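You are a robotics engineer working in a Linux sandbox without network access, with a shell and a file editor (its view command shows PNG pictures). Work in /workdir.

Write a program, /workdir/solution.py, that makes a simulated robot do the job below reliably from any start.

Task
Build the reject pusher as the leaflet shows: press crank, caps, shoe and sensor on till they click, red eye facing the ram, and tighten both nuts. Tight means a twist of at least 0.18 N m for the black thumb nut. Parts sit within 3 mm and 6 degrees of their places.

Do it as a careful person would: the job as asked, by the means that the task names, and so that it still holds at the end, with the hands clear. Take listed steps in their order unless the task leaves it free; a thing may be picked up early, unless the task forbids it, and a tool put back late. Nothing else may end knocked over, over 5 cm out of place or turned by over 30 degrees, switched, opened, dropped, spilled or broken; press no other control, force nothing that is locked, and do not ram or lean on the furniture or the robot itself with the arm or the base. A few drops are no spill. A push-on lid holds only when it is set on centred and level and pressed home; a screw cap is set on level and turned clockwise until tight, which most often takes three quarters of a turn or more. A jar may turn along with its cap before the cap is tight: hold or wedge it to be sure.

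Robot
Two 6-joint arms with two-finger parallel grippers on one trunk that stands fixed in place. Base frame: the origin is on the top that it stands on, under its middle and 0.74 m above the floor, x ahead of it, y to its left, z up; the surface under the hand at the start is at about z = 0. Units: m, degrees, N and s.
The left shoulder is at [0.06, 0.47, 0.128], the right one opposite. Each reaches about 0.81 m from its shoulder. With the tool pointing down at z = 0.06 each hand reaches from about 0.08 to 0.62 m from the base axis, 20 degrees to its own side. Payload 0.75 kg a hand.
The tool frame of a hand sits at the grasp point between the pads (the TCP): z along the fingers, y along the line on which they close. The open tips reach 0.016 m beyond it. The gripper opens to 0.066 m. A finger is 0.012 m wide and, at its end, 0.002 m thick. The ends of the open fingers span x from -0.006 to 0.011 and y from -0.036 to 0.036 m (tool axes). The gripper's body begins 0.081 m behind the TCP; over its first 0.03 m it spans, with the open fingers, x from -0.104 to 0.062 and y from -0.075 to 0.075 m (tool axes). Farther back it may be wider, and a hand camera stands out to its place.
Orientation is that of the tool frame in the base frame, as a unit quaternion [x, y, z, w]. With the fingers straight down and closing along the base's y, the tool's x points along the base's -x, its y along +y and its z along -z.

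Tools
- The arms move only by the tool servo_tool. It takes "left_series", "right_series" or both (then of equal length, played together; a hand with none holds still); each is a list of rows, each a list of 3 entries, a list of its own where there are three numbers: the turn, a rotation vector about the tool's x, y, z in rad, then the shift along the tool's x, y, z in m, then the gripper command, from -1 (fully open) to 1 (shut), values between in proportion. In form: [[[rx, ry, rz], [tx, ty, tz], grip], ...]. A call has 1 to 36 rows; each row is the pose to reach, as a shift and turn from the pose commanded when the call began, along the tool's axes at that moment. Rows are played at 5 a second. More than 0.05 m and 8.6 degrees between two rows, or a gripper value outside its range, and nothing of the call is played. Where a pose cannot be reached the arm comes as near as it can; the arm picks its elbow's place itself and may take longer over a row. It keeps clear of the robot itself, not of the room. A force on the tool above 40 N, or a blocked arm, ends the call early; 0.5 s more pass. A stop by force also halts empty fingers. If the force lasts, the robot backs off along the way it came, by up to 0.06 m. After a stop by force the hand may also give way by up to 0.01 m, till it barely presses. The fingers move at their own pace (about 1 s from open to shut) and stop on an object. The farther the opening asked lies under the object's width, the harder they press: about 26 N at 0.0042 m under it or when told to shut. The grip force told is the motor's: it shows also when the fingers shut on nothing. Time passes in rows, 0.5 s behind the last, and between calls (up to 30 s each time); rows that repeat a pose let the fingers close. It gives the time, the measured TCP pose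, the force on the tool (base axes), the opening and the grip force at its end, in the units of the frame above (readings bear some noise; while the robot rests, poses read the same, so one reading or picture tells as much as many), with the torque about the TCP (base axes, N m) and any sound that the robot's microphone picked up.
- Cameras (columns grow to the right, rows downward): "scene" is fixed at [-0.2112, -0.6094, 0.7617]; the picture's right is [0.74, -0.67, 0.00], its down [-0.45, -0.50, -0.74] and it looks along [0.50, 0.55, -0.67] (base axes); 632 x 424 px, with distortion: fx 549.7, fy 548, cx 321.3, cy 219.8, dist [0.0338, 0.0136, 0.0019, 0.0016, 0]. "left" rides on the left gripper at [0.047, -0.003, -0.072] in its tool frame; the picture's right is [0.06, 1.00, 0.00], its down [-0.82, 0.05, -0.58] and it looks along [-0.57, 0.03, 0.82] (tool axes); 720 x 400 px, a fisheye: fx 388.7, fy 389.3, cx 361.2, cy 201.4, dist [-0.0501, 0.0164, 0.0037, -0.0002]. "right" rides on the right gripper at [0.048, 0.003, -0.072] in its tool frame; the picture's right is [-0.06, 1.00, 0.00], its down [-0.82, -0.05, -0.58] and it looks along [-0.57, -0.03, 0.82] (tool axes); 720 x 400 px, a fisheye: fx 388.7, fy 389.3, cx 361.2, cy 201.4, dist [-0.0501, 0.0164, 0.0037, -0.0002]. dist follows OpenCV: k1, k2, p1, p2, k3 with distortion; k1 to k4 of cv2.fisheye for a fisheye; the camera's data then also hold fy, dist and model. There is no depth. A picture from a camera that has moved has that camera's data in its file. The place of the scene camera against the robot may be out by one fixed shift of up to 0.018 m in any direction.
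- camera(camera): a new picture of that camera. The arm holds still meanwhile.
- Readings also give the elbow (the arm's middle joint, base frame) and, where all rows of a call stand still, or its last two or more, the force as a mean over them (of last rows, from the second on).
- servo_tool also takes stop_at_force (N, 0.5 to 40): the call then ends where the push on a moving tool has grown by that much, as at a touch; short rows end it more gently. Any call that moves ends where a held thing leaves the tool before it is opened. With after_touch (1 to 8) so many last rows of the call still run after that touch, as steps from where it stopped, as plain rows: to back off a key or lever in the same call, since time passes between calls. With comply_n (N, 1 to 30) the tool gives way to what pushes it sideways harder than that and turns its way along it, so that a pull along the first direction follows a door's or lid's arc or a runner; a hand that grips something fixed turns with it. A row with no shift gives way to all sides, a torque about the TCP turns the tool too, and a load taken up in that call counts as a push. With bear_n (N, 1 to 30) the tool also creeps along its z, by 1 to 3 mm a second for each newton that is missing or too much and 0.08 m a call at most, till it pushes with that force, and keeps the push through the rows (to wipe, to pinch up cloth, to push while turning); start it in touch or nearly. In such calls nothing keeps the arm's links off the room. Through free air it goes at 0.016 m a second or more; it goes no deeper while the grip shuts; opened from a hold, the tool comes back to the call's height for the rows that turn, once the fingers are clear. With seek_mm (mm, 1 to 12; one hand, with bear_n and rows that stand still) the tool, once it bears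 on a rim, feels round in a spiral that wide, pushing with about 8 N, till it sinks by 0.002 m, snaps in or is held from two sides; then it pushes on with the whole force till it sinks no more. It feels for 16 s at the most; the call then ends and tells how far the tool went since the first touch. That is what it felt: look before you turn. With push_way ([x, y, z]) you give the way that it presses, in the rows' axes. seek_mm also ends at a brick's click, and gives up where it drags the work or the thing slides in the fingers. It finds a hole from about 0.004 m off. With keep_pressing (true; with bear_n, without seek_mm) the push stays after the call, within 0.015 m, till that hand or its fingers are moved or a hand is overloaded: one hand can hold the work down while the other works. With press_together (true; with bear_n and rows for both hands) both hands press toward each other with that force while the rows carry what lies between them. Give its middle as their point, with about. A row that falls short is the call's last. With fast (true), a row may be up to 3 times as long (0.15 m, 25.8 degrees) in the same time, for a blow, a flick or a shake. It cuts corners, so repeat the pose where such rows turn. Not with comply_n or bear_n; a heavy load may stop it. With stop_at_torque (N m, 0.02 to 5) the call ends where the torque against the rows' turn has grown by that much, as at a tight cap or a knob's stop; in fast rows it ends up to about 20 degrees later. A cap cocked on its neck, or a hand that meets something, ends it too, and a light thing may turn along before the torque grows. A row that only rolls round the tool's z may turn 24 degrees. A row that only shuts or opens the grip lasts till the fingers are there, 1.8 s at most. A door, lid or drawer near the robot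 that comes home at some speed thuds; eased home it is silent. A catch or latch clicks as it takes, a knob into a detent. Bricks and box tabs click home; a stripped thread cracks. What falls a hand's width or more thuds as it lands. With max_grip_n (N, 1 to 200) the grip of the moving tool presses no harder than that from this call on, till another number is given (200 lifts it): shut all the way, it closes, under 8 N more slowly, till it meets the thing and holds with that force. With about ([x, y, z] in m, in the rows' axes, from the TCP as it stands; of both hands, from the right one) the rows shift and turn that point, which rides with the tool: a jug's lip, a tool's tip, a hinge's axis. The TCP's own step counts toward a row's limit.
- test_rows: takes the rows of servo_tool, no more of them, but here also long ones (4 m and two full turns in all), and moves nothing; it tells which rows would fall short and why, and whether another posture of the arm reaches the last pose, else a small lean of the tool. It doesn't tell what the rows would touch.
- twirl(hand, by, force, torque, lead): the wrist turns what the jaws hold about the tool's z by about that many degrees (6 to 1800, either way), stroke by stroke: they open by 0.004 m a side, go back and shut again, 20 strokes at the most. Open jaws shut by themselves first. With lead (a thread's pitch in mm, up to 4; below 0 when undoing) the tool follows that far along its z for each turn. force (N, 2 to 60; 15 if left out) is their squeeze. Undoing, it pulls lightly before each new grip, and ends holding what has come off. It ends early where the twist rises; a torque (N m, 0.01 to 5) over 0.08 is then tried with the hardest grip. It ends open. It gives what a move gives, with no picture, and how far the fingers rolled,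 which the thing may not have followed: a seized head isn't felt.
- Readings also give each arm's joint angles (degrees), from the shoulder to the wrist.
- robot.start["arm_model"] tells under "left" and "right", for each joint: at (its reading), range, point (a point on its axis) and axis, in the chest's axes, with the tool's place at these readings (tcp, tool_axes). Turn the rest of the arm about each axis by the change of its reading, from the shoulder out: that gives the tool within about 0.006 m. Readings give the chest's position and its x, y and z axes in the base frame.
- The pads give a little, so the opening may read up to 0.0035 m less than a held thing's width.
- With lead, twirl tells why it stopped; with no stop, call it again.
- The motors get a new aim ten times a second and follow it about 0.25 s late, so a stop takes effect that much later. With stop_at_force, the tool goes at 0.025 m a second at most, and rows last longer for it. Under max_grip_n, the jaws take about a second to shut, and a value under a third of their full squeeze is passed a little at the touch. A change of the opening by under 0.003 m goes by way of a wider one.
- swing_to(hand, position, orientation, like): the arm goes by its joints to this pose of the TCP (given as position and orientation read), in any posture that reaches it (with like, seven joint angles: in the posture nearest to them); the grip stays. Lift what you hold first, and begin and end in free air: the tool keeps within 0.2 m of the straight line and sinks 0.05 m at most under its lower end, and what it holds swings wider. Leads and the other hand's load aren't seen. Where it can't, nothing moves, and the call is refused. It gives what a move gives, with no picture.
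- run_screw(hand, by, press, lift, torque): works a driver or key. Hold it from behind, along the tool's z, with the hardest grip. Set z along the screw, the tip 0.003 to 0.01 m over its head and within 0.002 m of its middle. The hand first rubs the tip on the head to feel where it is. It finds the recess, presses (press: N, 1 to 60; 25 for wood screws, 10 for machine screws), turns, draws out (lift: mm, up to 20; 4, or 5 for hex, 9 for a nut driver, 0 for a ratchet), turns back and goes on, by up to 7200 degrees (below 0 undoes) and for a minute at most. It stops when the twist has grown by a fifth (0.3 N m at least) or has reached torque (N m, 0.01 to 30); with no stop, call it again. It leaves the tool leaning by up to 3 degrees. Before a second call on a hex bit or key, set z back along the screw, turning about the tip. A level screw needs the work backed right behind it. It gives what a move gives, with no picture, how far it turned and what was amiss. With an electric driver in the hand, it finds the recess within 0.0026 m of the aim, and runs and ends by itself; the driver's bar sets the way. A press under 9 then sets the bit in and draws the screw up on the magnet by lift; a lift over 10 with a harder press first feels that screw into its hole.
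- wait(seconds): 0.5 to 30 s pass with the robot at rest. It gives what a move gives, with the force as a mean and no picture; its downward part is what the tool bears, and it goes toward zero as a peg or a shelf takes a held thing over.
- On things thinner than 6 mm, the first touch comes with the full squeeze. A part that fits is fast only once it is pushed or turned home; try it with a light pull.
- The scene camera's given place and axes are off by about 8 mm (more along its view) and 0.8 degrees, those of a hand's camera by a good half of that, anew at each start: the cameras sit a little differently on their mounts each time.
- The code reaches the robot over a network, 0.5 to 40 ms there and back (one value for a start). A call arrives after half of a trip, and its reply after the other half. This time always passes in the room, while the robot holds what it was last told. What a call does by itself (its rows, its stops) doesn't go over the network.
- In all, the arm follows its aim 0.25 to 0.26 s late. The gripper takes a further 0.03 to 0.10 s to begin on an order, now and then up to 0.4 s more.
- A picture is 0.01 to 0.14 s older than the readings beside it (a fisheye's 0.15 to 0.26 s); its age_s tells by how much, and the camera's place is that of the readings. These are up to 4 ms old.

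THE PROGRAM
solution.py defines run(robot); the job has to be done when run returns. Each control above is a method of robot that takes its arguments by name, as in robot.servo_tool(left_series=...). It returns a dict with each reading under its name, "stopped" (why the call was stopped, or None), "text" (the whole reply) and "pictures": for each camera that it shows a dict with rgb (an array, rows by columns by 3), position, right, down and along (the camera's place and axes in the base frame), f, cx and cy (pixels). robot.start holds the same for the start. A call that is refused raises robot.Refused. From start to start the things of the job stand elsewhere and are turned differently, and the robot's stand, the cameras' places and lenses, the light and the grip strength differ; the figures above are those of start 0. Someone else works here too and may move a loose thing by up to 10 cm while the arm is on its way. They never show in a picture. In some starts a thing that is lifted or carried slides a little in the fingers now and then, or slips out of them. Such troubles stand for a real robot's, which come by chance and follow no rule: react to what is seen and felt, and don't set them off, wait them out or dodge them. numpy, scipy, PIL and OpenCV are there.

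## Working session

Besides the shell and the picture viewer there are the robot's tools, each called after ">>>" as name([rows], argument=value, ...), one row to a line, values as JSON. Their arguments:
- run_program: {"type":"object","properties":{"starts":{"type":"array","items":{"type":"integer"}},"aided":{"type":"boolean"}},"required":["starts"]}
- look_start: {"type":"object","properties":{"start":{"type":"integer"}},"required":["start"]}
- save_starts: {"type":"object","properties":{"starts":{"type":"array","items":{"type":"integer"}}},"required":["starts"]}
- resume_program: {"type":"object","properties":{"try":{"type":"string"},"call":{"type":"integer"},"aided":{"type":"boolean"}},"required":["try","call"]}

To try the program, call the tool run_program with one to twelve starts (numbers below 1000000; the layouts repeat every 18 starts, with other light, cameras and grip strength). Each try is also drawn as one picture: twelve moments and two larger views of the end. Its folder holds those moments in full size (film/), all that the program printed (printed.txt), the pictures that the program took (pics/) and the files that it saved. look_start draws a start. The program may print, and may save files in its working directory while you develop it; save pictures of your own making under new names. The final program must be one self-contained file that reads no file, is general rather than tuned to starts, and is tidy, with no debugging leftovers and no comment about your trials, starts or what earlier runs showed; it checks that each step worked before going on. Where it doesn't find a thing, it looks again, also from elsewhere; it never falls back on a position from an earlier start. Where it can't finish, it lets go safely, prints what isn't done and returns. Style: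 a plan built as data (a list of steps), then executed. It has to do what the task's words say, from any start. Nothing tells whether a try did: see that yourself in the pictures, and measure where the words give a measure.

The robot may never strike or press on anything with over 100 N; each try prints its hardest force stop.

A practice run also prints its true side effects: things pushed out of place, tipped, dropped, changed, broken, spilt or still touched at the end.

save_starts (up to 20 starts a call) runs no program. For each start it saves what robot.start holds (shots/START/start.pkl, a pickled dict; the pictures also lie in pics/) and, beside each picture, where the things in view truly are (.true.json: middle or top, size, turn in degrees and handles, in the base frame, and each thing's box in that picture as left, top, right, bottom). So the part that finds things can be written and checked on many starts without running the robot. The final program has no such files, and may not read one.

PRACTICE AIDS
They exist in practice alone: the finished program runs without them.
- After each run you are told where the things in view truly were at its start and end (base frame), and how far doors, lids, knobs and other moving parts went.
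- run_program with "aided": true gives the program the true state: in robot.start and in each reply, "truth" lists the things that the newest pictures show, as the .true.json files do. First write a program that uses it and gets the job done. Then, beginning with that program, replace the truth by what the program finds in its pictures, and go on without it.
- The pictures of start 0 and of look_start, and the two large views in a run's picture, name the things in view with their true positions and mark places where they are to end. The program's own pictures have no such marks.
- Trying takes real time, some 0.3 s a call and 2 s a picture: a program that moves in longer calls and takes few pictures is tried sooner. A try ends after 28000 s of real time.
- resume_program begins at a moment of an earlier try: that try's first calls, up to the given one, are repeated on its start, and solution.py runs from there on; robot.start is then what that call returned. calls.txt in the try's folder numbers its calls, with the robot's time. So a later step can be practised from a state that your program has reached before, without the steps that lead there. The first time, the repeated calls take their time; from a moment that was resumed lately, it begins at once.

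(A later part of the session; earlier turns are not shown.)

```bash
cd /workdir && cat src/40_view.py src/45_find.py
```

```text
# ---------------------------------------------------------------- pictures

HUES = {'pink': 350, 'green': 88, 'blue': 217, 'purple': 266, 'wood': 38}


def likeness(rgb, paint):
    """How much the colours look like a paint; a step of 1 is a plain border."""
    red, green, blue = rgb[..., 0], rgb[..., 1], rgb[..., 2]
    top = np.maximum(np.maximum(red, green), blue) + 12
    if paint in HUES:
        a, b = (red - (green + blue) / 2) / top, (green - blue) * 0.866 / top
        c, s = float(np.cos(HUES[paint] * DEG)), float(np.sin(HUES[paint] * DEG))
        return np.clip((a * c + b * s - 1.3 * np.abs(b * c - a * s)) * 3, 0, 2)
    if paint == 'yellow':
        return np.clip((np.minimum(red, green) - blue - 0.7 * np.abs(0.9 * red - green)) / top * 4 - 0.8,
                       -0.8, 2)
    light = np.log(red + green + blue + 30) * 3
    return light if paint == 'white' else -light


class View:
    """A picture with its lens, the camera's pose, and the pixels that the fingers block."""

    def __init__(self, picture, place, gains=1.0):
        self.rgb = (picture['rgb'] * gains).astype(np.float32)
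        self.size = np.array(self.rgb.shape[1::-1])
        self.focal = np.array([picture['f'], picture['fy']])
        self.centre = np.array([picture['cx'], picture['cy']])
        self.lens = picture['dist']
        self.place = place
        self.blocked = np.zeros(self.rgb.shape[:2], bool)
        self.maps, self.slopes = {}, {}

    def bend(self, angle):
        k, square = self.lens, angle * angle
        return angle * (1 + square * (k[0] + square * (k[1] + square * (k[2] + square * k[3]))))

    def pixels(self, points):
        """Where points of the camera's frame show."""
        off = np.hypot(points[..., 0], points[..., 1]) + 1e-12
        scale = self.bend(np.minimum(np.arctan2(off, points[..., 2]), 1.6)) / off
        return points[..., :2] * scale[..., None] * self.focal + self.centre

    def rays(self, pixels):
        """The directions of pixels in the camera's frame."""
        flat = (np.asarray(pixels, float) - self.centre) / self.focal
        bent = norm(flat, axis=-1, keepdims=True) + 1e-12
        angles = np.linspace(0, 1.6, 400)
        angle = np.interp(bent, self.bend(angles), angles)
        return np.concatenate([flat / bent * np.sin(angle), np.cos(angle)], -1)

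    def project(self, points):
        return self.pixels(carry(inverse(self.place), points))

    def ground(self, pixels, height):
        """Where the rays of pixels come down to a height."""
        rays = self.rays(pixels) @ self.place[:3, :3].T
        return self.place[:3, 3] + rays * (height - self.place[2, 3]) / np.minimum(rays[..., 2:], -0.02)

    def block(self, solids):
        """Leaves out the pixels that these solids cover."""
        coarse = np.dstack(np.meshgrid(*[np.arange(1.5, size, 4) for size in self.size]))
        ends = carry(self.place, self.rays(coarse.reshape(-1, 2)))
        covered = np.any([shape.hides(carry(inverse(at), self.place[:3, 3]), carry(inverse(at), ends))
                          for shape, at in solids], 0)
        covered = cv2.resize(covered.reshape(coarse.shape[:2]).astype(np.float32), self.size)
        self.blocked |= cv2.dilate(covered, np.ones((7, 7))) > 0.4

    def shows(self, pixels, margin=3):
        inside = np.all((pixels >= margin) & (pixels < self.size - 1 - margin), -1)
        return inside & ~self.read(self.blocked, pixels)

    def read(self, image, pixels):
        at = np.clip(np.rint(pixels).astype(int), 0, self.size - 1)
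        return image[at[..., 1], at[..., 0]]

    @cached_property
    def smooth(self):
        return cv2.GaussianBlur(self.rgb, (0, 0), 0.8)

    def like(self, paint):
        if paint not in self.maps:
            self.maps[paint] = likeness(self.smooth, paint)
        return self.maps[paint]

    def slope(self, paint):
        """The way in which the likeness to a paint rises; plain borders all count alike."""
        if paint not in self.slopes:
            slope = np.dstack(np.gradient(cv2.GaussianBlur(self.like(paint), (0, 0), 1.0))[::-1])
            slope *= ~self.blocked[..., None] / (norm(slope, axis=2, keepdims=True) + 0.12)
            self.slopes[paint] = np.pad(cv2.GaussianBlur(slope, (0, 0), 1.2)[1:-1, 1:-1], ((1, 1), (1, 1), (0, 0)))
        return self.slopes[paint]


def sample(image, pixels):
    if not len(pixels):
        return np.zeros(pixels.shape[:2] + image.shape[2:], np.float32)
    return cv2.remap(image, pixels.astype(np.float32), None, cv2.INTER_LINEAR,
                     borderMode=cv2.BORDER_REPLICATE)


# ---------------------------------------------------------------- fitting models to pictures

class Trace:
    """The edge points of a shape at a pose that one view should show."""

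    def __init__(self, shape, at, view, others=()):
        self.view, self.lens_from_world = view, inverse(view.place)
        seen_as = self.lens_from_world @ at
        eye = inverse(seen_as)[:3, 3]
        toward = unit(eye - shape.points)
        first, second = np.sum(toward * shape.first, 1), np.sum(toward * shape.second, 1)
        outline = (first > 0) != (second > 0)
        crease = ~shape.rounded & (np.minimum(first, second) > 0.12)
        chosen = np.flatnonzero(outline | crease)
        chosen = chosen[~shape.hides(eye, shape.points[chosen])]
        self.whole = len(chosen)
        chosen = chosen[view.shows(view.pixels(carry(seen_as, shape.points[chosen])))]
        for other, other_at in others:
            into = inverse(other_at) @ at
            chosen = chosen[~other.hides(carry(into, eye), carry(into, shape.points[chosen]))]
        self.chosen, self.paints = chosen, shape.paints[chosen]
        self.outline, self.rims = outline[chosen], shape.rims[chosen]
        corner = shape.first[chosen] + shape.second[chosen]
        grazed = unit(np.cross(toward[chosen], shape.ways[chosen]))
        grazed = np.where(self.outline[:, None], grazed * np.sign(np.sum(grazed * corner, 1))[:, None], unit(corner))
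        self.points = shape.points[chosen] + shape.bevels[chosen, None] * (grazed - corner)
        self.pixels = view.pixels(carry(seen_as, self.points))

        def image_of(ways):
            return view.pixels(carry(seen_as, self.points + 0.1 * MM * ways[chosen])) - self.pixels

        self.along = unit(image_of(shape.ways))
        self.out = self.along[:, ::-1] * [1, -1]
        inward = self.outline & (np.sum(self.out * image_of(shape.first + shape.second), 1) < 0)
        self.out[inward] *= -1

    def search(self, reach):
        """Finds up to four borders across each point: their offsets and their strengths."""
        steps = np.arange(-reach - 3, reach + 4)
        line = self.pixels[:, None] + steps[:, None] * self.out[:, None]
        colours = sum(sample(self.view.smooth, line + side * self.along[:, None]) for side in (-1.5, 0, 1.5)) / 3
        slope = norm(colours[:, 2:] - colours[:, :-2], axis=2)
        before, here, after = slope[:, 1:-3], slope[:, 2:-2], slope[:, 3:-1]
        strength = here ** 2 / (here ** 2 + (7 + 0.04 * colours[:, 3:-3].mean(2)) ** 2)
        for paint in set(self.paints) - {'steel'}:
            rows = self.paints == paint
            like = likeness(colours[rows], paint)
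            inner, outer = (like[:, :-6] + like[:, 1:-5]) / 2, (like[:, 6:] + like[:, 5:-1]) / 2
            if paint in HUES or paint == 'yellow':
                border = ramp(inner - outer, 0.05, 0.4) * ramp(inner, 0.1, 0.4)
                fold = ramp(np.minimum(inner, outer), 0.15, 0.5)
            else:
                border = np.maximum(ramp(inner - outer, 0, 0.3), 0.25)
                fold = ramp(np.abs(inner - outer), 4, 1.5)
            darker = ramp((colours[rows, 1:-5] - colours[rows, 5:-1]).sum(2), 0, 20)
            strength[rows] *= np.where(self.rims[rows, None], darker,
                                       np.where(self.outline[rows, None], border, 0.7 * fold))
        strength *= (here >= before) & (here > after)
        exact = steps[3:-3] + np.clip((before - after) / np.minimum(2 * (before + after - 2 * here), -1e-6), -.5, .5)
        best = np.argsort(-strength, 1)[:, :4]
        self.offsets = np.take_along_axis(exact, best, 1)
        self.strengths = np.take_along_axis(strength, best, 1)
        return self

    def compare(self, at, width):
        """For the shape at another pose: each point's miss (pixels), weight and Jacobian."""
        seen_as = self.lens_from_world @ at
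        probes = carry(seen_as, self.points[:, None] + np.vstack([np.zeros(3), np.eye(3) * 1e-5]))
        across = np.sum((self.view.pixels(probes) - self.pixels[:, None]) * self.out[:, None], 2)
        pull = (across[:, 1:] - across[:, :1]) / 1e-5
        misses = self.offsets - across[:, :1]
        weights = self.strengths / (1 + (misses / width) ** 2) ** 2
        rows, best = np.arange(len(pull)), weights.argmax(1)
        return misses[rows, best], weights[rows, best], np.c_[np.cross(self.points, pull), pull]


@dataclass
class Fit:
    at: np.ndarray
    score: float = 0.0      # how well the edges in view were met, 0 to 1
    share: float = 0.0      # the share of the edges that was in view
    count: int = 0
    firmness: np.ndarray = field(default_factory=lambda: np.zeros((6, 6)))


def leeway(angle, length, at=pose()):
    """The firmness of a belief in a pose that may be out by these degrees and mm.

    Each is one value, or three along the outer frame's axes.
    """
    axes = block_diag(at[:3, :3], at[:3, :3])
    return axes.T / np.r_[np.ones(3) * angle * DEG, np.ones(3) * length * MM] ** 2 @ axes


def fit(shape, start, views, firmness, reach=8, others=(), belief=None):
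    """The pose near start at which the shape's edges meet those of the views best.

    All views but the last may be shifted a little, as the arm's readings are not exact.
    """
    at, belief = start, start if belief is None else belief
    nudges = np.zeros((len(views), 3))
    holds = np.repeat([1 / (0.4 * MM) ** 2] * (len(views) - 1) + [1 / (0.001 * MM) ** 2], 3)
    for span in [reach] + [r for r in (12, 6) if r < reach * 0.8] + [3]:
        traces = [Trace(shape, at @ shift(nudge), view, others).search(span) for view, nudge in zip(views, nudges)]
        count = sum(len(trace.points) for trace in traces)
        if count < 8:
            return Fit(start)
        for width in np.geomspace(span * 0.7, max(1.2, span * 0.2), 4):
            miss, weight, rate = zip(*[t.compare(at @ shift(nudge), width) for t, nudge in zip(traces, nudges)])
            miss, weight = np.concatenate(miss), np.concatenate(weight)
            rate = np.c_[np.vstack(rate), block_diag(*[rows[:, 3:] for rows in rate])]
            pulled = rate.T * weight / max(1, width * 0.6) ** 2
            step = np.linalg.solve(
                pulled @ rate + block_diag(firmness, np.diag(holds)),
                pulled @ miss + np.r_[firmness @ untwist(inverse(at) @ belief), -holds * nudges.ravel()])
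            at, nudges = at @ twist(step[:6]), nudges + step[6:].reshape(-1, 3)
    worth = np.concatenate([np.where(trace.outline | trace.rims, 1, 0.4) for trace in traces])
    return Fit(at, float(np.minimum(weight, worth).sum() / worth.sum()),
               count / sum(trace.whole for trace in traces), count, (pulled @ rate)[:6, :6])


def slide(shape, guess, view, span, others=()):
    """Slides the outline of a guessed pose over the picture. Gives how well it sits at best, and where."""
    trace = Trace(shape, guess, view, others)
    usable = np.flatnonzero(trace.outline & (trace.paints != 'steel'))
    usable = usable[::len(usable) // 120 + 1]
    if len(usable) < 6:
        return 0.0, guess
    steps = np.arange(-span, span + 1, 2 if span < 20 else 3)
    moves = np.dstack(np.meshgrid(steps, steps)).reshape(-1, 2)
    total = np.zeros(len(moves))
    for paint in set(trace.paints[usable]):
        rows = usable[trace.paints[usable] == paint]
        met = sample(view.slope(paint), trace.pixels[rows] + moves[:, None])
        total += np.sum(np.maximum(-np.einsum('mpk,pk->mp', met, trace.out[rows]), 0) ** 2, 1)
    middle, eye = trace.pixels[usable].mean(0), view.place[:3, 3]
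    rays = view.rays([middle, middle + moves[total.argmax()]]) @ view.place[:3, :3].T
    distance = np.median(norm(carry(guess, trace.points) - eye, axis=1))
    return (total.max() / (len(usable) + 20),
            shift((rays[1] - rays[0]) * distance / 2) @ turned(guess, swing(*rays) / 2, eye))


def hunt(shape, guesses, view, span, firmness, others=(), belief=None):
    """The best fit that begins within span pixels of one of the guessed poses."""
    found = sorted((slide(shape, guess, view, span, others) for guess in guesses), key=lambda item: -item[0])
    return max((fit(shape, at, [view], firmness, 8, others, belief) for _, at in found[:3]),
               key=lambda result: result.score)


def refit(shape, at, view, firmness, span, others=()):
    """Mends a trusted pose, unless the picture shows plainly that the thing has moved."""
    near = fit(shape, at, [view], firmness, 8, others)
    guesses = [turned(at, Z * angle * DEG) for angle in (0, -8, 8)]
    moved = hunt(shape, guesses, view, span, leeway(3, 3), others)
    return moved if moved.score > near.score + 0.08 else near


def marked(shape, at, views):
    """How surely the shape's marks show where this pose puts them, 0 to 1; a half if none is in view."""
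    total, weight = 0.15, 0.3
    for view, mark in product(views, shape.marks):
        face = at @ shift(np.array(mark.centre) * MM) @ turn(swing(Z, mark.normal))
        facing = unit(view.place[:3, 3] - face[:3, 3]) @ at[:3, :3] @ mark.normal
        pixels = view.project(carry(face, [ring(circle(0, 0, radius * MM, 12), 0) for radius in mark.radii]))
        if facing > 0.3 and view.shows(pixels).all():
            inner, outer = np.log(np.median(view.read(view.smooth, pixels), 1) + 10)
            total, weight = total + facing * ramp(norm(inner - outer), 0.2, 0.5), weight + facing
    return total / weight


# ---------------------------------------------------------------- finding things on the table

TABLE = np.array([[-0.07, -0.56], [0.62, 0.58]])


def spots(shape, views, count, slop=3 * MM, area=TABLE, floor=4 * MM):
    """The upright poses at which the views together show the shape's upper outline best."""
    prism = shape.prisms[0]
    cell = max(2.5 * MM, slop / 3)
    grid = np.dstack(np.meshgrid(*[np.arange(*span, cell) for span in area.T], indexing='ij'))
    grid = np.dstack([grid, np.full(grid.shape[:2], floor + min(prism.high - 2, 18) * MM)]).astype(np.float32)
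    ways = circle(0, 0, 1, 12).astype(np.float32)
    met, seen = np.zeros((*grid.shape[:2], len(ways)), np.float32), np.full(grid.shape[:2], 0.5, np.float32)
    spread = cv2.getStructuringElement(cv2.MORPH_ELLIPSE, (2 * round(slop / cell) + 1,) * 2)
    for view in views:
        pixels = view.project(grid)
        shown = view.shows(pixels) * ramp(norm(grid - view.place[:3, 3], axis=2), 0.7, 0.45).astype(np.float32)
        slope = np.dstack(np.gradient(sample(view.like(prism.paint), pixels)))
        slope /= norm(slope, axis=2, keepdims=True) + 0.1
        met += cv2.dilate(np.maximum(-slope @ ways.T - 0.15, 0) * shown[..., None], spread)
        seen += shown
    met = cv2.GaussianBlur(met / seen[..., None], (0, 0), slop / cell / 2)
    met -= 0.5 * met.mean(2, keepdims=True)
    rim = np.flatnonzero((shape.owners == 0) & (np.abs(shape.ways[:, 2]) < 0.5) & ~shape.rims)
    rim = rim[::len(rim) // 48 + 1]
    pad = int(shape.radius / cell) + 2
    rows, columns = seen.shape
    met = np.pad(met.transpose(2, 0, 1), ((0, 0), (pad, pad), (pad, pad)))
    yaws = np.linspace(0, 2 * np.pi, int(np.clip(shape.radius / MM * 1.2, 16, 90)), endpoint=False)
    scores = np.zeros((len(yaws), rows, columns), np.float32)
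    for score, yaw in zip(scores, yaws):
        cells = np.rint(carry(turn(Z * yaw), shape.points[rim])[:, :2] / cell).astype(int) + pad
        for (row, column), way in zip(cells, (carry(turn(Z * yaw), shape.first[rim])[:, :2] @ ways.T).argmax(1)):
            score += met[way, row:row + rows, column:column + columns]
    best, found = scores.max(0), []
    for _ in range(count):
        peak = np.unravel_index(best.argmax(), best.shape)
        found.append(shift([*grid[peak][:2], floor]) @ turn(Z * yaws[scores[:, *peak].argmax()]))
        best[norm(grid - grid[peak], axis=2) < shape.radius + 4 * MM] = -np.inf
    return found


def on_table(at):
    return shift(at[:3, 3] * [1, 1, 0]) @ turn(Z * heading(at[:3, 0]))


def share_shown(shape, at, view):
    return view.shows(view.project(carry(at, shape.points[::10]))).mean()


def sight_base(at, view):
    """The base in a view whose own place may be out by some centimetres."""
    guesses = [shift(Z * height) @ turned(at, Z * angle * DEG) for angle in range(-10, 11, 5) for height in (-0.012, 0, 0.012)]
    return hunt(BASE, guesses, view, 60, leeway(5, 20))


def find_base(views):
    best = Fit(None, 0.35)
    for spot, angle in product(spots(BASE, views, 3, 15 * MM), (0, np.pi)):
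        at = turned(spot, Z * angle)
        for view in sorted(views, key=lambda view: norm(view.place[:3, 3] - at[:3, 3]) - share_shown(BASE, at, view))[:3]:
            found = sight_base(at, view)
            if found.share > 0.5 and found.score > best.score:
                best = found
    if best.at is None:
        raise Setback('the base was not found')
    return on_table(best.at)


def crossings(first, second, pixels, other_pixels):
    """Where the rays of matched pixels of two views meet, for those that do."""
    a, b = first.rays(pixels) @ first.place[:3, :3].T, second.rays(other_pixels) @ second.place[:3, :3].T
    apart, across = second.place[:3, 3] - first.place[:3, 3], np.cross(a, b)
    depth = np.sum(np.cross(apart, b) * across, 1) / (np.sum(across ** 2, 1) + 1e-12)
    meet = (np.abs(unit(across) @ apart) < 2 * MM) & (norm(across, axis=1) > 0.12)
    return (first.place[:3, 3] + a * depth[:, None])[meet]


def find_leaflet(views):
    """The leaning leaflet as a solid, from points of its print that several views share."""
    sift, features, points = cv2.SIFT_create(contrastThreshold=0.02), [], [np.zeros((0, 3))]
    for view in views:
        if view.place[0, 2] > 0:
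            grey = np.clip(view.rgb.mean(2), 0, 255).astype(np.uint8)
            keys, looks = sift.detectAndCompute(grey, (~view.blocked).astype(np.uint8))
            if len(keys) > 10:
                features.append((view, np.array([key.pt for key in keys]), looks))
    for (first, pixels, looks), (second, other_pixels, other_looks) in combinations(features, 2):
        pairs = np.array([(a.queryIdx, a.trainIdx) for a, b in cv2.BFMatcher().knnMatch(looks, other_looks, k=2)
                          if a.distance < 0.75 * b.distance], int).reshape(-1, 2)
        points.append(crossings(first, second, pixels[pairs[:, 0]], other_pixels[pairs[:, 1]]))
    points = np.vstack(points)
    points = points[(points[:, 2] > 0.02) & (points[:, 0] > 0.3) & (norm(points, axis=1) < 0.8)]
    high = points[:, 2] > 0.07
    if high.sum() < 20:
        raise Setback('the leaflet was not found')
    faces = []
    for yaw in np.arange(-45, 46) * DEG:
        ahead, aside, height = carry(turn(-Z * yaw), points).T
        foot = ahead - height * np.tan(27 * DEG)
        middle = np.median(foot[high])
        faces.append((aside[np.abs(foot - middle) < 4 * MM], middle, yaw))
    aside, ahead, yaw = max(faces, key=lambda face: len(face[0]))
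    right, left = np.sort(aside)[[1, -2]]
    unseen = max(0.4 - (left - right), 0)
    return leaflet(436 + unseen / MM), turn(Z * yaw) @ shift([ahead, (left + right) / 2, 0])


def triangulate(shape, guess, views, span, others):
    """Shifts a guessed pose to where its outline sits best in all views. Gives how well, and the pose."""
    middle = carry(guess, shape.middle)
    scores, poses = zip(*[slide(shape, guess, view, span, others) for view in views])
    moves = np.array([carry(at, shape.middle) - middle for at in poses])
    rays = unit(middle + moves - [view.place[:3, 3] for view in views])
    across = np.eye(3) - rays[:, :, None] * rays[:, None]
    move = np.linalg.solve(np.einsum('v,vij->ij', scores, across) + 0.002 * np.eye(3),
                           np.einsum('v,vij,vj->i', scores, across, moves))
    misses = norm(np.einsum('vij,vj->vi', across, moves - move), axis=1)
    return np.mean(scores / (1 + (misses / (6 * MM)) ** 2)), shift(move) @ guess


def level(at, about):
    """The pose with its most upright axis set truly upright."""
    axis = at[:3, np.abs(at[2, :3]).argmax()]
    return turned(at, swing(axis * np.sign(axis[2]), Z), about)


def identify(shape, foot, views, span, others=(), yaw=0.0):
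    """How the shape lies near a point, as the three nearest views of that point show it."""
    views = [view for view in views if view.shows(view.project(foot + ring(circle(0, 0, 0.004, 4), 0.006))).all()]
    views = sorted(views, key=lambda view: -norm(view.place[:3, 3] - foot))[-3:]
    if not views:
        return Fit(shift(foot))

    def rated(result):
        result.score *= (0.7 + 0.6 * marked(shape, result.at, views)) * (0.9 + 0.1 * ramp(result.at[2, 2], 0.8, 0.95))
        return result

    found = []
    for up in shape.rests:
        tries = [triangulate(shape, shape.laid(up, yaw + angle, foot), views, span, others)
                 for angle in np.arange(0, 360, 15 if shape.radius < 0.045 else 10) * DEG]
        found += sorted((rated(Fit(at, score)) for score, at in tries), key=lambda result: -result.score)[:3]
    found = sorted(found, key=lambda result: -result.score)[:8]
    best = max((rated(fit(shape, guess.at, views, leeway(8, 8), 8, others)) for guess in found),
               key=lambda result: result.score)
    flat = level(best.at, carry(best.at, shape.middle))
    flat = rated(fit(shape, flat, views, leeway([0.02, 0.02, 8], 8, flat), 6, others))
    return flat if flat.score > best.score - 0.02 else best
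```

```bash
cd /workdir && cat src/50_arm.py src/60_plan.py
```

```text
# ---------------------------------------------------------------- the arms

OPEN = 0.066
DOWN = pose(np.diag([-1.0, 1, -1]))
ELBOW, FOREARM, WRIST = np.array([0.05955, 0, 0.3]), 0.3, 0.1997
JOINT_AXES = (Z, Y, Y, Z, Y, Z)
JOINT_LINKS = (0 * Z, ELBOW, FOREARM * Z, 0 * Z, 0 * Z, WRIST * Z)
JOINT_RANGES = np.array([[-150, -18, 22, -80, 12, -168], [150, 64, 152, 80, 121, 168]]) * DEG
STIFFNESS = np.array([160, 250, 320, 50, 100, 15])              # N m per radian
SLACK = np.array([0.15, 0.35, 0.48, 0.11, 0.25, 0.17]) * DEG    # how far friction holds a joint back
SAG = np.array([0, 0, 0.42, 0, 0, 0]) * DEG                     # how far weight pulls it
SHOULDER_SLACK, SHOULDER_SAG = 1.7 * DEG, 2.8 * DEG             # more of both for each metre of reach


class Arm:
    """One arm. Its poses are true ones: the readings, mended by the joint offsets found by sight."""

    def __init__(self, robot, side):
        self.robot, self.side = robot, side
        self.sign = 1 if side == 'left' else -1
        self.shoulder = np.array([0.06, 0.47 * self.sign, 0.128])
        self.mount = pose(Rotation.from_euler('ZYZ', [176.56 * self.sign, 35.09, -90.03], True).as_matrix(),
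                          [0.0475, -0.0028 * self.sign, -0.07205])
        self.offsets = np.zeros(6)
        self.slack, self.sag = SLACK.copy(), SAG.copy()
        self.grip = -1.0
        self.gains = np.ones(3)
        self.home = shift([0.34, 0.39 * self.sign, 0.25]) @ DOWN
        self.load = None  # the shape that the hand holds, and its pose in the tool frame
        self.clicked = False
        self.note(robot.start)
        self.command = self.joints

    def note(self, reply):
        self.reply = reply
        self.clicked |= any(word in reply['text'].partition('heard:')[2] for word in ('snap', 'click'))
        self.joints = self.solve(pose(Rotation.from_quat(self.reading('orientation')).as_matrix(),
                                      self.reading('position')))
        return reply

    def reading(self, name):
        return self.reply[f'{self.side}_{name}']

    def find_camera(self):
        """Learns the camera's colour cast, and its place from where it shows the fingers."""
        view = View(self.picture(), self.mount)
        colours = view.smooth[(view.smooth.min(2) > 40) & (view.smooth.max(2) < 240)]
        self.gains = 1 / np.median(colours / colours.mean(1, keepdims=True), 0)
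        guesses = [shift(self.mount[:3, 2] * depth * MM) for depth in range(-15, 16, 3)]
        found = hunt(fingers(round(self.gap / MM)), guesses, view, 45, leeway(0.35, 4), belief=pose())
        if found.score < 0.5:
            raise Setback(f'the {self.side} camera does not show the fingers clearly')
        self.mount = inverse(found.at) @ self.mount

    def frames(self, joints):
        """Each joint's frame, and last that of the tool."""
        frames = [shift(self.shoulder)]
        for axis, link, angle in zip(JOINT_AXES, JOINT_LINKS, joints):
            frames.append(frames[-1] @ turn(axis * angle) @ shift(link))
        return frames

    def forward(self, joints):
        return self.frames(joints)[-1]

    def solve(self, tool):
        wrist = tool[:3, 3] - tool[:3, 2] * WRIST - self.shoulder
        upper, kink = norm(ELBOW), np.arctan2(ELBOW[0], ELBOW[2])
        bend = np.arccos(np.clip((wrist @ wrist - upper ** 2 - FOREARM ** 2) / (2 * upper * FOREARM), -1, 1))
        lean = (np.arctan2(norm(wrist[:2]), wrist[2])
                - np.arctan2(FOREARM * np.sin(bend), upper + FOREARM * np.cos(bend)))
        hand = turn(-Y * (lean + bend)) @ turn(-Z * heading(wrist)) @ tool
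        return np.array([heading(wrist), lean - kink, bend + kink, heading(hand[:2, 2]),
                         np.arccos(np.clip(hand[2, 2], -1, 1)), np.arctan2(hand[2, 1], -hand[2, 0])])

    def nearest(self, tool):
        """The allowed joint angles that come nearest to a pose."""
        return np.clip(self.solve(tool), *JOINT_RANGES)

    def strain(self, tool):
        """How awkward a pose is for the arm; infinite where it is out of reach."""
        joints = self.solve(tool)
        spare = np.minimum(joints - JOINT_RANGES[0], JOINT_RANGES[1] - joints)
        return np.inf if spare.min() < 0 else np.sum(ramp(spare, 15 * DEG, 0) ** 2) + 0.03 * joints[5] ** 2

    def rates(self):
        """How the tool turns and shifts with each joint (6 x 6)."""
        *frames, tool = self.frames(self.joints + self.offsets)
        axes = np.array([frame[:3, :3] @ axis for frame, axis in zip(frames, JOINT_AXES)])
        return np.c_[axes, np.cross(axes, tool[:3, 3] - np.array(frames)[:, :3, 3])].T

    @property
    def tool(self):
        return self.forward(self.joints + self.offsets)

    def reset(self, tool):
        """Swings to a pose in free air, which leaves no doubt about what is commanded."""
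        self.command = self.solve(tool) - self.offsets
        aim = self.forward(self.command)
        self.note(self.robot.swing_to(hand=self.side, position=aim[:3, 3].tolist(),
                                      orientation=Rotation.from_matrix(aim[:3, :3]).as_quat().tolist(),
                                      like=self.reading('joint angles')))

    def lead(self, joints, ways):
        """How far the command has to be ahead of joints that move these ways (-1 to 1 each)."""
        lead = ways * self.slack - self.sag
        reach = norm((self.frames(joints)[3][:3, 3] - self.shoulder)[:2])
        lead[1] += (ways[1] * SHOULDER_SLACK - SHOULDER_SAG) * reach
        return lead

    def play(self, commands, **options):
        """Sends commanded joint angles as rows. Gives the words of the replies."""
        steps, text = [self.command], ''
        for command in commands:
            change = untwist(inverse(self.forward(steps[-1])) @ self.forward(command))
            count = int(max(norm(change[:3]) / (8 * DEG), norm(change[3:]) / 0.046)) + 1
            steps += list(np.linspace(steps[-1], command, count + 1)[1:])
        for first in range(1, len(steps), 36):
            back = inverse(self.forward(self.command))
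            rows = [untwist(back @ self.forward(step)).round(7).tolist() for step in steps[first:first + 36]]
            self.note(self.robot.servo_tool(
                **{f'{self.side}_series': [[row[:3], row[3:], self.grip] for row in rows]}, **options))
            self.command = steps[first + len(rows) - 1]
            text += self.reply['text']
            if self.reply['stopped'] or 'out of reach' in text:
                self.command = self.joints
                raise Setback(self.reply['stopped'] or f'the {self.side} arm fell short')
        return text

    def roll(self, angle, **options):
        """Turns the last joint alone to an angle. Tells whether a rising twist ended it early."""
        by = angle - self.offsets[5] - self.command[5]
        shares = np.linspace(0, 1, int(abs(by) / (22 * DEG)) + 2)
        rows = [[[0, 0, by * share], [0, 0, 0], self.grip] for share in [*shares[1:], 1.0]]
        stopped = self.note(self.robot.servo_tool(**{f'{self.side}_series': rows}, **options))['stopped']
        self.command = self.joints if stopped else self.command + by * np.eye(6)[5]
        if stopped and 'torque' not in stopped:
            raise Setback(stopped)
        return bool(stopped)

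    def follow(self, path, free=True, rest=2):
        """Moves through true joint angles. In free air, learns from where the joints come to rest."""
        before = self.joints
        ways, commands = np.zeros(6), []
        for joints in np.array(path) - self.offsets:
            ways = np.clip(ways + (joints - before) / (0.1 * SLACK), -1, 1)
            commands.append(joints + self.lead(joints, ways))
            before = joints
        text = self.play(commands + commands[-1:] * rest)
        if free:
            short = np.clip(before - self.joints, -0.5 * DEG, 0.5 * DEG) * (np.abs(ways) > 0.9)
            self.sag -= 0.25 * short
            self.slack = np.clip(self.slack + 0.15 * ways * short, 0.3 * SLACK, 2 * SLACK)
        return text

    def line(self, start, goal, pace):
        """Joint angles along a straight line that starts and ends gently."""
        change = untwist(inverse(start) @ goal)
        count = int(1.5 * max(norm(change[:3]) / (6 * DEG), norm(change[3:]) / pace)) + 1
        return [self.nearest(start @ twist(change * share)) for share in eased(count)]

    def glide(self, goal, pace=0.012, free=True):
        return self.follow(self.line(self.tool, goal, pace), free)

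    def settle(self, goal, across=1 * MM, up=1 * MM, point=0 * Z, tries=8):
        """Moves to a pose and mends it till a point of the tool is that near its place."""
        for _ in range(tries):
            miss = carry(goal, point) - carry(self.tool, point)
            askew = norm(untwist(inverse(goal) @ self.tool)[:3])
            if norm(miss[..., :2], axis=-1).max() < across and np.abs(miss[..., 2]).max() < up and askew < 0.8 * DEG:
                break
            self.glide(goal)

    def lower(self, goal):
        """Goes down toward a pose in steps so short that it only leans on what it meets."""
        while (height := self.tool[2, 3]) > goal[2, 3] + 0.6 * MM:
            self.glide(shift(Z * max(height - goal[2, 3] - 3 * MM, 0)) @ goal, 2 * MM, free=False)
            if height - self.tool[2, 3] < 0.8 * MM:
                break

    def push(self, force):
        """Bears straight down with about that force on what the tool already touches."""
        rates = self.rates()
        ways = np.clip(np.linalg.solve(rates, np.r_[0 * Z, -Z]) * 5, -1, 1) * (force > 0)
        full = self.joints + self.lead(self.joints, ways) + rates[3:].T @ (-force * Z) / STIFFNESS
        return self.play(list(np.linspace(self.command, full, 4)[1:]) + [full] * 2)

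    @property
    def gap(self):
        return self.reading('gripper_width')

    def set_fingers(self, gap, **options):
        self.grip = float(np.clip(1 - 2 * gap / OPEN, -1, 1))
        return self.play([self.command] * 2, **options)

    def sweep(self, start, goal):
        """Joint angles from one set to another, starting and ending gently."""
        change = untwist(inverse(self.forward(start)) @ self.forward(goal))
        rows = max(norm(change[3:]) / 0.04, norm(change[:3]) / (8 * DEG), np.abs(goal - start).max() / (12 * DEG))
        return [start + (goal - start) * share for share in eased(int(1.5 * rows) + 1)]

    @property
    def carried(self):
        """The load as a list of solids."""
        return [(self.load[0], self.tool @ self.load[1])] if self.load else []

    def picture(self):
        return self.robot.camera(camera=self.side)['pictures'][self.side]

    def look(self):
        view = View(self.picture(), self.tool @ self.mount, self.gains)
        view.block(hand(self.tool, self.gap)[:2])
        return view


def hand(tool, gap):
    """The solids of a hand at a pose and an opening."""
    gap = round(gap / MM)
    return [(fingers(gap), tool), (knuckles(gap), tool), (PALM, tool)]


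def eased(count):
    shares = np.arange(1, count + 1) / count
    return shares * shares * (3 - 2 * shares)


# ---------------------------------------------------------------- planning grips and paths

HALF_WIDTH = 0.59   # the hands stay within the robot's own width
CRUISE = 0.09       # fingertips and loads travel above this height


class Room:
    """The solids that a hand and its load have to keep clear of."""

    def __init__(self, solids):
        self.solids = [(shape, inverse(at), carry(at, shape.points)) for shape, at in solids]
        self.boxes = np.array([(points.min(0), points.max(0)) for _, _, points in self.solids])

    def gap(self, shape, at):
        """How near a solid comes to the others, the table or the sides; 0.02 at the most."""
        points = carry(at, shape.points)
        low, high = points.min(0) - 0.02, points.max(0) + 0.02
        least = min(0.02, points[:, 2].min(), HALF_WIDTH - np.abs(points[:, 1]).max())
        for k in np.flatnonzero(np.all((self.boxes[:, 0] < high) & (self.boxes[:, 1] > low), 1)):
            if least < 0:
                break
            other, into, edges = self.solids[k]
            edges = edges[np.all((edges > low) & (edges < high), 1)]
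            least = min(least, other.gap(carry(into, points)).min(),
                        shape.gap(carry(inverse(at), edges)).min(initial=1))
        return least

    def fits(self, tool, opening, margin):
        """Whether a hand has room; its bulky parts need more than its fingertips."""
        return all(self.gap(*solid) >= margin + more
                   for solid, more in zip(hand(tool, opening)[::-1], (7 * MM, 3 * MM, 0)))

    def free_spots(self):
        """Points of the bare table, and how much room there is around each."""
        spots = np.array(list(product(np.arange(0.06, 0.47, 0.02), np.arange(-0.46, 0.47, 0.02), [0])))
        room = np.min([shape.gap(carry(into, spots + 5 * MM * Z)) for shape, into, _ in self.solids], 0)
        return spots[room > 0.03], room[room > 0.03]


@dataclass
class Move:
    """How a part gets from where it lies to a target."""
    arm: Arm
    grip: Grip
    opening: float
    target: np.ndarray = None
    seat: np.ndarray = None  # the target in the base's frame, where it is the part's seat


def drawn_back(shape, grip, by):
    """The grip moved back along the fingers, till their tips are that far clear of the part around them."""
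    points = carry(inverse(grip.at), shape.points)
    return grip.at @ shift(Z * (points[np.abs(points[:, 0]) < 0.022, 2].min() - 0.016 - by))


def effort(arm, shape, grip, at):
    """How awkward it is to take or leave a part at a pose; infinite where the arm can't."""
    tool = at @ grip.at
    tilt = between(tool[:3, 2], -Z)
    if tilt > 56 * DEG or (strain := arm.strain(tool)) == np.inf:
        return np.inf
    strains = strain, arm.strain(at @ drawn_back(shape, grip, 6 * MM)), arm.strain(shift(0.026 * Z) @ tool)
    return 0.5 * max(strains) + (tilt / (25 * DEG)) ** 2


def has_room(room, shape, grip, at, opening, margin):
    """Whether the hand can come in at that opening and close."""
    tools = [at @ grip.at, at @ drawn_back(shape, grip, -4 * MM), at @ drawn_back(shape, grip, 12 * MM)]
    return (all(room.fits(tool, opening, margin) for tool in tools)
            and all(room.fits(tools[0], gap, margin) for gap in (grip.width, (grip.width + opening) / 2)))


def ways_to_take(arms, room, part, at, shunned=()):
    """The moves that can pick a part up, as yet without targets, each with its cost; the cheapest first."""
    found = []
    options = [(effort(arm, part.shape, grip, at) + grip.cost
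                + sum(ramp(norm(untwist(inverse(grip.at) @ bad.at)), 0.7, 0) for bad in shunned), arm, grip)
               for arm, grip in product(arms, part.grips)]
    for cost, arm, grip in sorted(options, key=lambda option: option[0]):
        if cost == np.inf or len(found) >= 150:
            break
        for more, margin, price in ((20, 2.4, 0), (20, 0.6, 0.3), (10, 2.4, 0.5), (8, 0.6, 1.2)):
            opening = min(OPEN, grip.width + more * MM)
            if has_room(room, part.shape, grip, at, opening, margin * MM):
                found.append((cost + price, Move(arm, grip, opening)))
                break
    return sorted(found, key=lambda option: option[0])


def way_to_seat(takes, room, part, base):
    """The cheapest of the moves that can bring the part to its seat, if any can."""
    options = []
    for (cost, move), twin in product(takes, part.twins):
        if not move.grip.spare:
            seat = part.seat @ turn(Z * twin * DEG)
            looks_away = (seat @ move.grip.at)[:2, 0] @ -seat[:2, 3] / 0.25
            options.append((cost + looks_away + 1.5 * effort(move.arm, part.shape, move.grip, base @ seat), move, seat))
    options = sorted((option for option in options if option[0] < np.inf), key=lambda option: option[0])
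    for margin, (_, move, seat) in product((2 * MM, 0.6 * MM), options[:200]):
        if has_room(room, part.shape, move.grip, base @ seat, min(OPEN, move.grip.width + 7 * MM), margin):
            return Move(move.arm, move.grip, move.opening, base @ seat, seat)
    return None


def way_to_spot(takes, room, part, up, taker, near):
    """A move that sets the part down with that side up, well in reach of the arm that takes it next."""
    spots, around = room.free_spots()
    reach = norm(spots[:, :2] - taker.shoulder[:2], axis=1)
    prices = (25 * np.maximum(np.abs(reach - 0.39) - 0.08, 0) + 2 * norm(spots - near, axis=1)
              + 1.5 * ramp(around, part.shape.radius + 0.04, 0.03))
    takes = [(cost, move) for cost, move in takes if between(move.grip.at[:3, 2], -up) < 56 * DEG][:12]
    lying = [part.shape.laid(up, yaw * DEG, 0 * Z) for yaw in ALL_ROUND[::2]]
    for batch in np.array_split(np.argsort(prices), len(prices) // 12 + 1):
        options = [(cost + prices[k] + effort(move.arm, part.shape, move.grip, target), move, target)
                   for k, (cost, move), at in product(batch, takes, lying) for target in [shift(spots[k]) @ at]]
        for cost, move, target in sorted(options, key=lambda option: option[0])[:300]:
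            if (cost < np.inf and room.gap(part.shape, shift(0.012 * Z) @ target) > 0.011
                    and has_room(room, part.shape, move.grip, target, min(OPEN, move.grip.width + 0.02), 0.3 * MM)):
                return Move(move.arm, move.grip, move.opening, target)
    return None


def way_through(arm, room, goal):
    """Joint angles that take the hand and its load over everything to a pose."""
    def solids(joints):
        tool = arm.forward(joints)
        return hand(tool, arm.gap) + ([(arm.load[0], tool @ arm.load[1])] if arm.load else [])

    def gap(joints):
        return min(room.gap(*solid) for solid in solids(joints))

    def raised(joints, height):
        for _ in range(2):
            lowest = min(carry(at, shape.points)[:, 2].min() for shape, at in solids(joints))
            joints = arm.nearest(shift(Z * max(height - lowest, 0)) @ arm.forward(joints))
        return joints

    start, end = arm.joints + arm.offsets, arm.nearest(goal)
    needed = min(0.012, 0.7 * gap(start) - 0.3 * MM, 0.7 * gap(end) - 0.3 * MM)
    hub = arm.solve(shift([0.25, 0.22 * arm.sign, 0.24]) @ DOWN)[:5]
    for via, height in product(([], [np.r_[hub, start[5]], np.r_[hub, end[5]]]), (CRUISE, 0.15, 0.22, 0)):
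        stops = [start, raised(start, height), *via, raised(end, height), end]
        path = [joints for a, b in pairwise(stops) if norm(a - b) > 1e-4 for joints in arm.sweep(a, b)] or [end]
        if all(gap(joints) >= needed for joints in path):
            return path
    raise Setback(f'the {arm.side} arm has no free way')


def viewpoints(arm, room, point, distance, count):
    """Tool poses from which the camera sees a point from well apart, in an easy order."""
    aim = turn(-Y * 19 * DEG)[:3, 2]
    options = []
    for yaw, pitch, roll, farther in product(ALL_ROUND, (-15, 0, -30, 20), (0, -22, 22), (0, 0.05, 0.11)):
        axes = turn(Z * yaw * DEG) @ turn(Y * pitch * DEG) @ turn(X * roll * DEG) @ DOWN
        tool = shift(point) @ axes @ shift(-arm.mount[:3, 3] - aim * (distance + farther))
        cost = 0.3 * arm.strain(tool) + abs(pitch + 15) / 60 + abs(roll) / 90 + farther * 10
        if cost < np.inf and tool[2, 3] > 0.075:
            options.append((cost, tool, axes[:3, :3] @ aim))
    chosen = []
    while options and len(chosen) < count:
        options.sort(key=lambda option: -option[0] - sum(4 * ramp(option[2] @ ray, 0.72, 1) for _, _, ray in chosen))
        while options:
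            option = options.pop()
            eye = (option[1] @ arm.mount)[:3, 3]
            if room.fits(option[1], OPEN, 0.012) and not any(
                    shape.hides(carry(into, eye), carry(into, [point + 0.03 * unit(eye - point)]))
                    for shape, into, _ in room.solids):
                chosen.append(option)
                break
    tools = sorted((tool for _, tool, _ in chosen), key=lambda tool: arm.solve(tool)[5])
    return tools[::-1] if arm.joints[5] > 0 else tools
```

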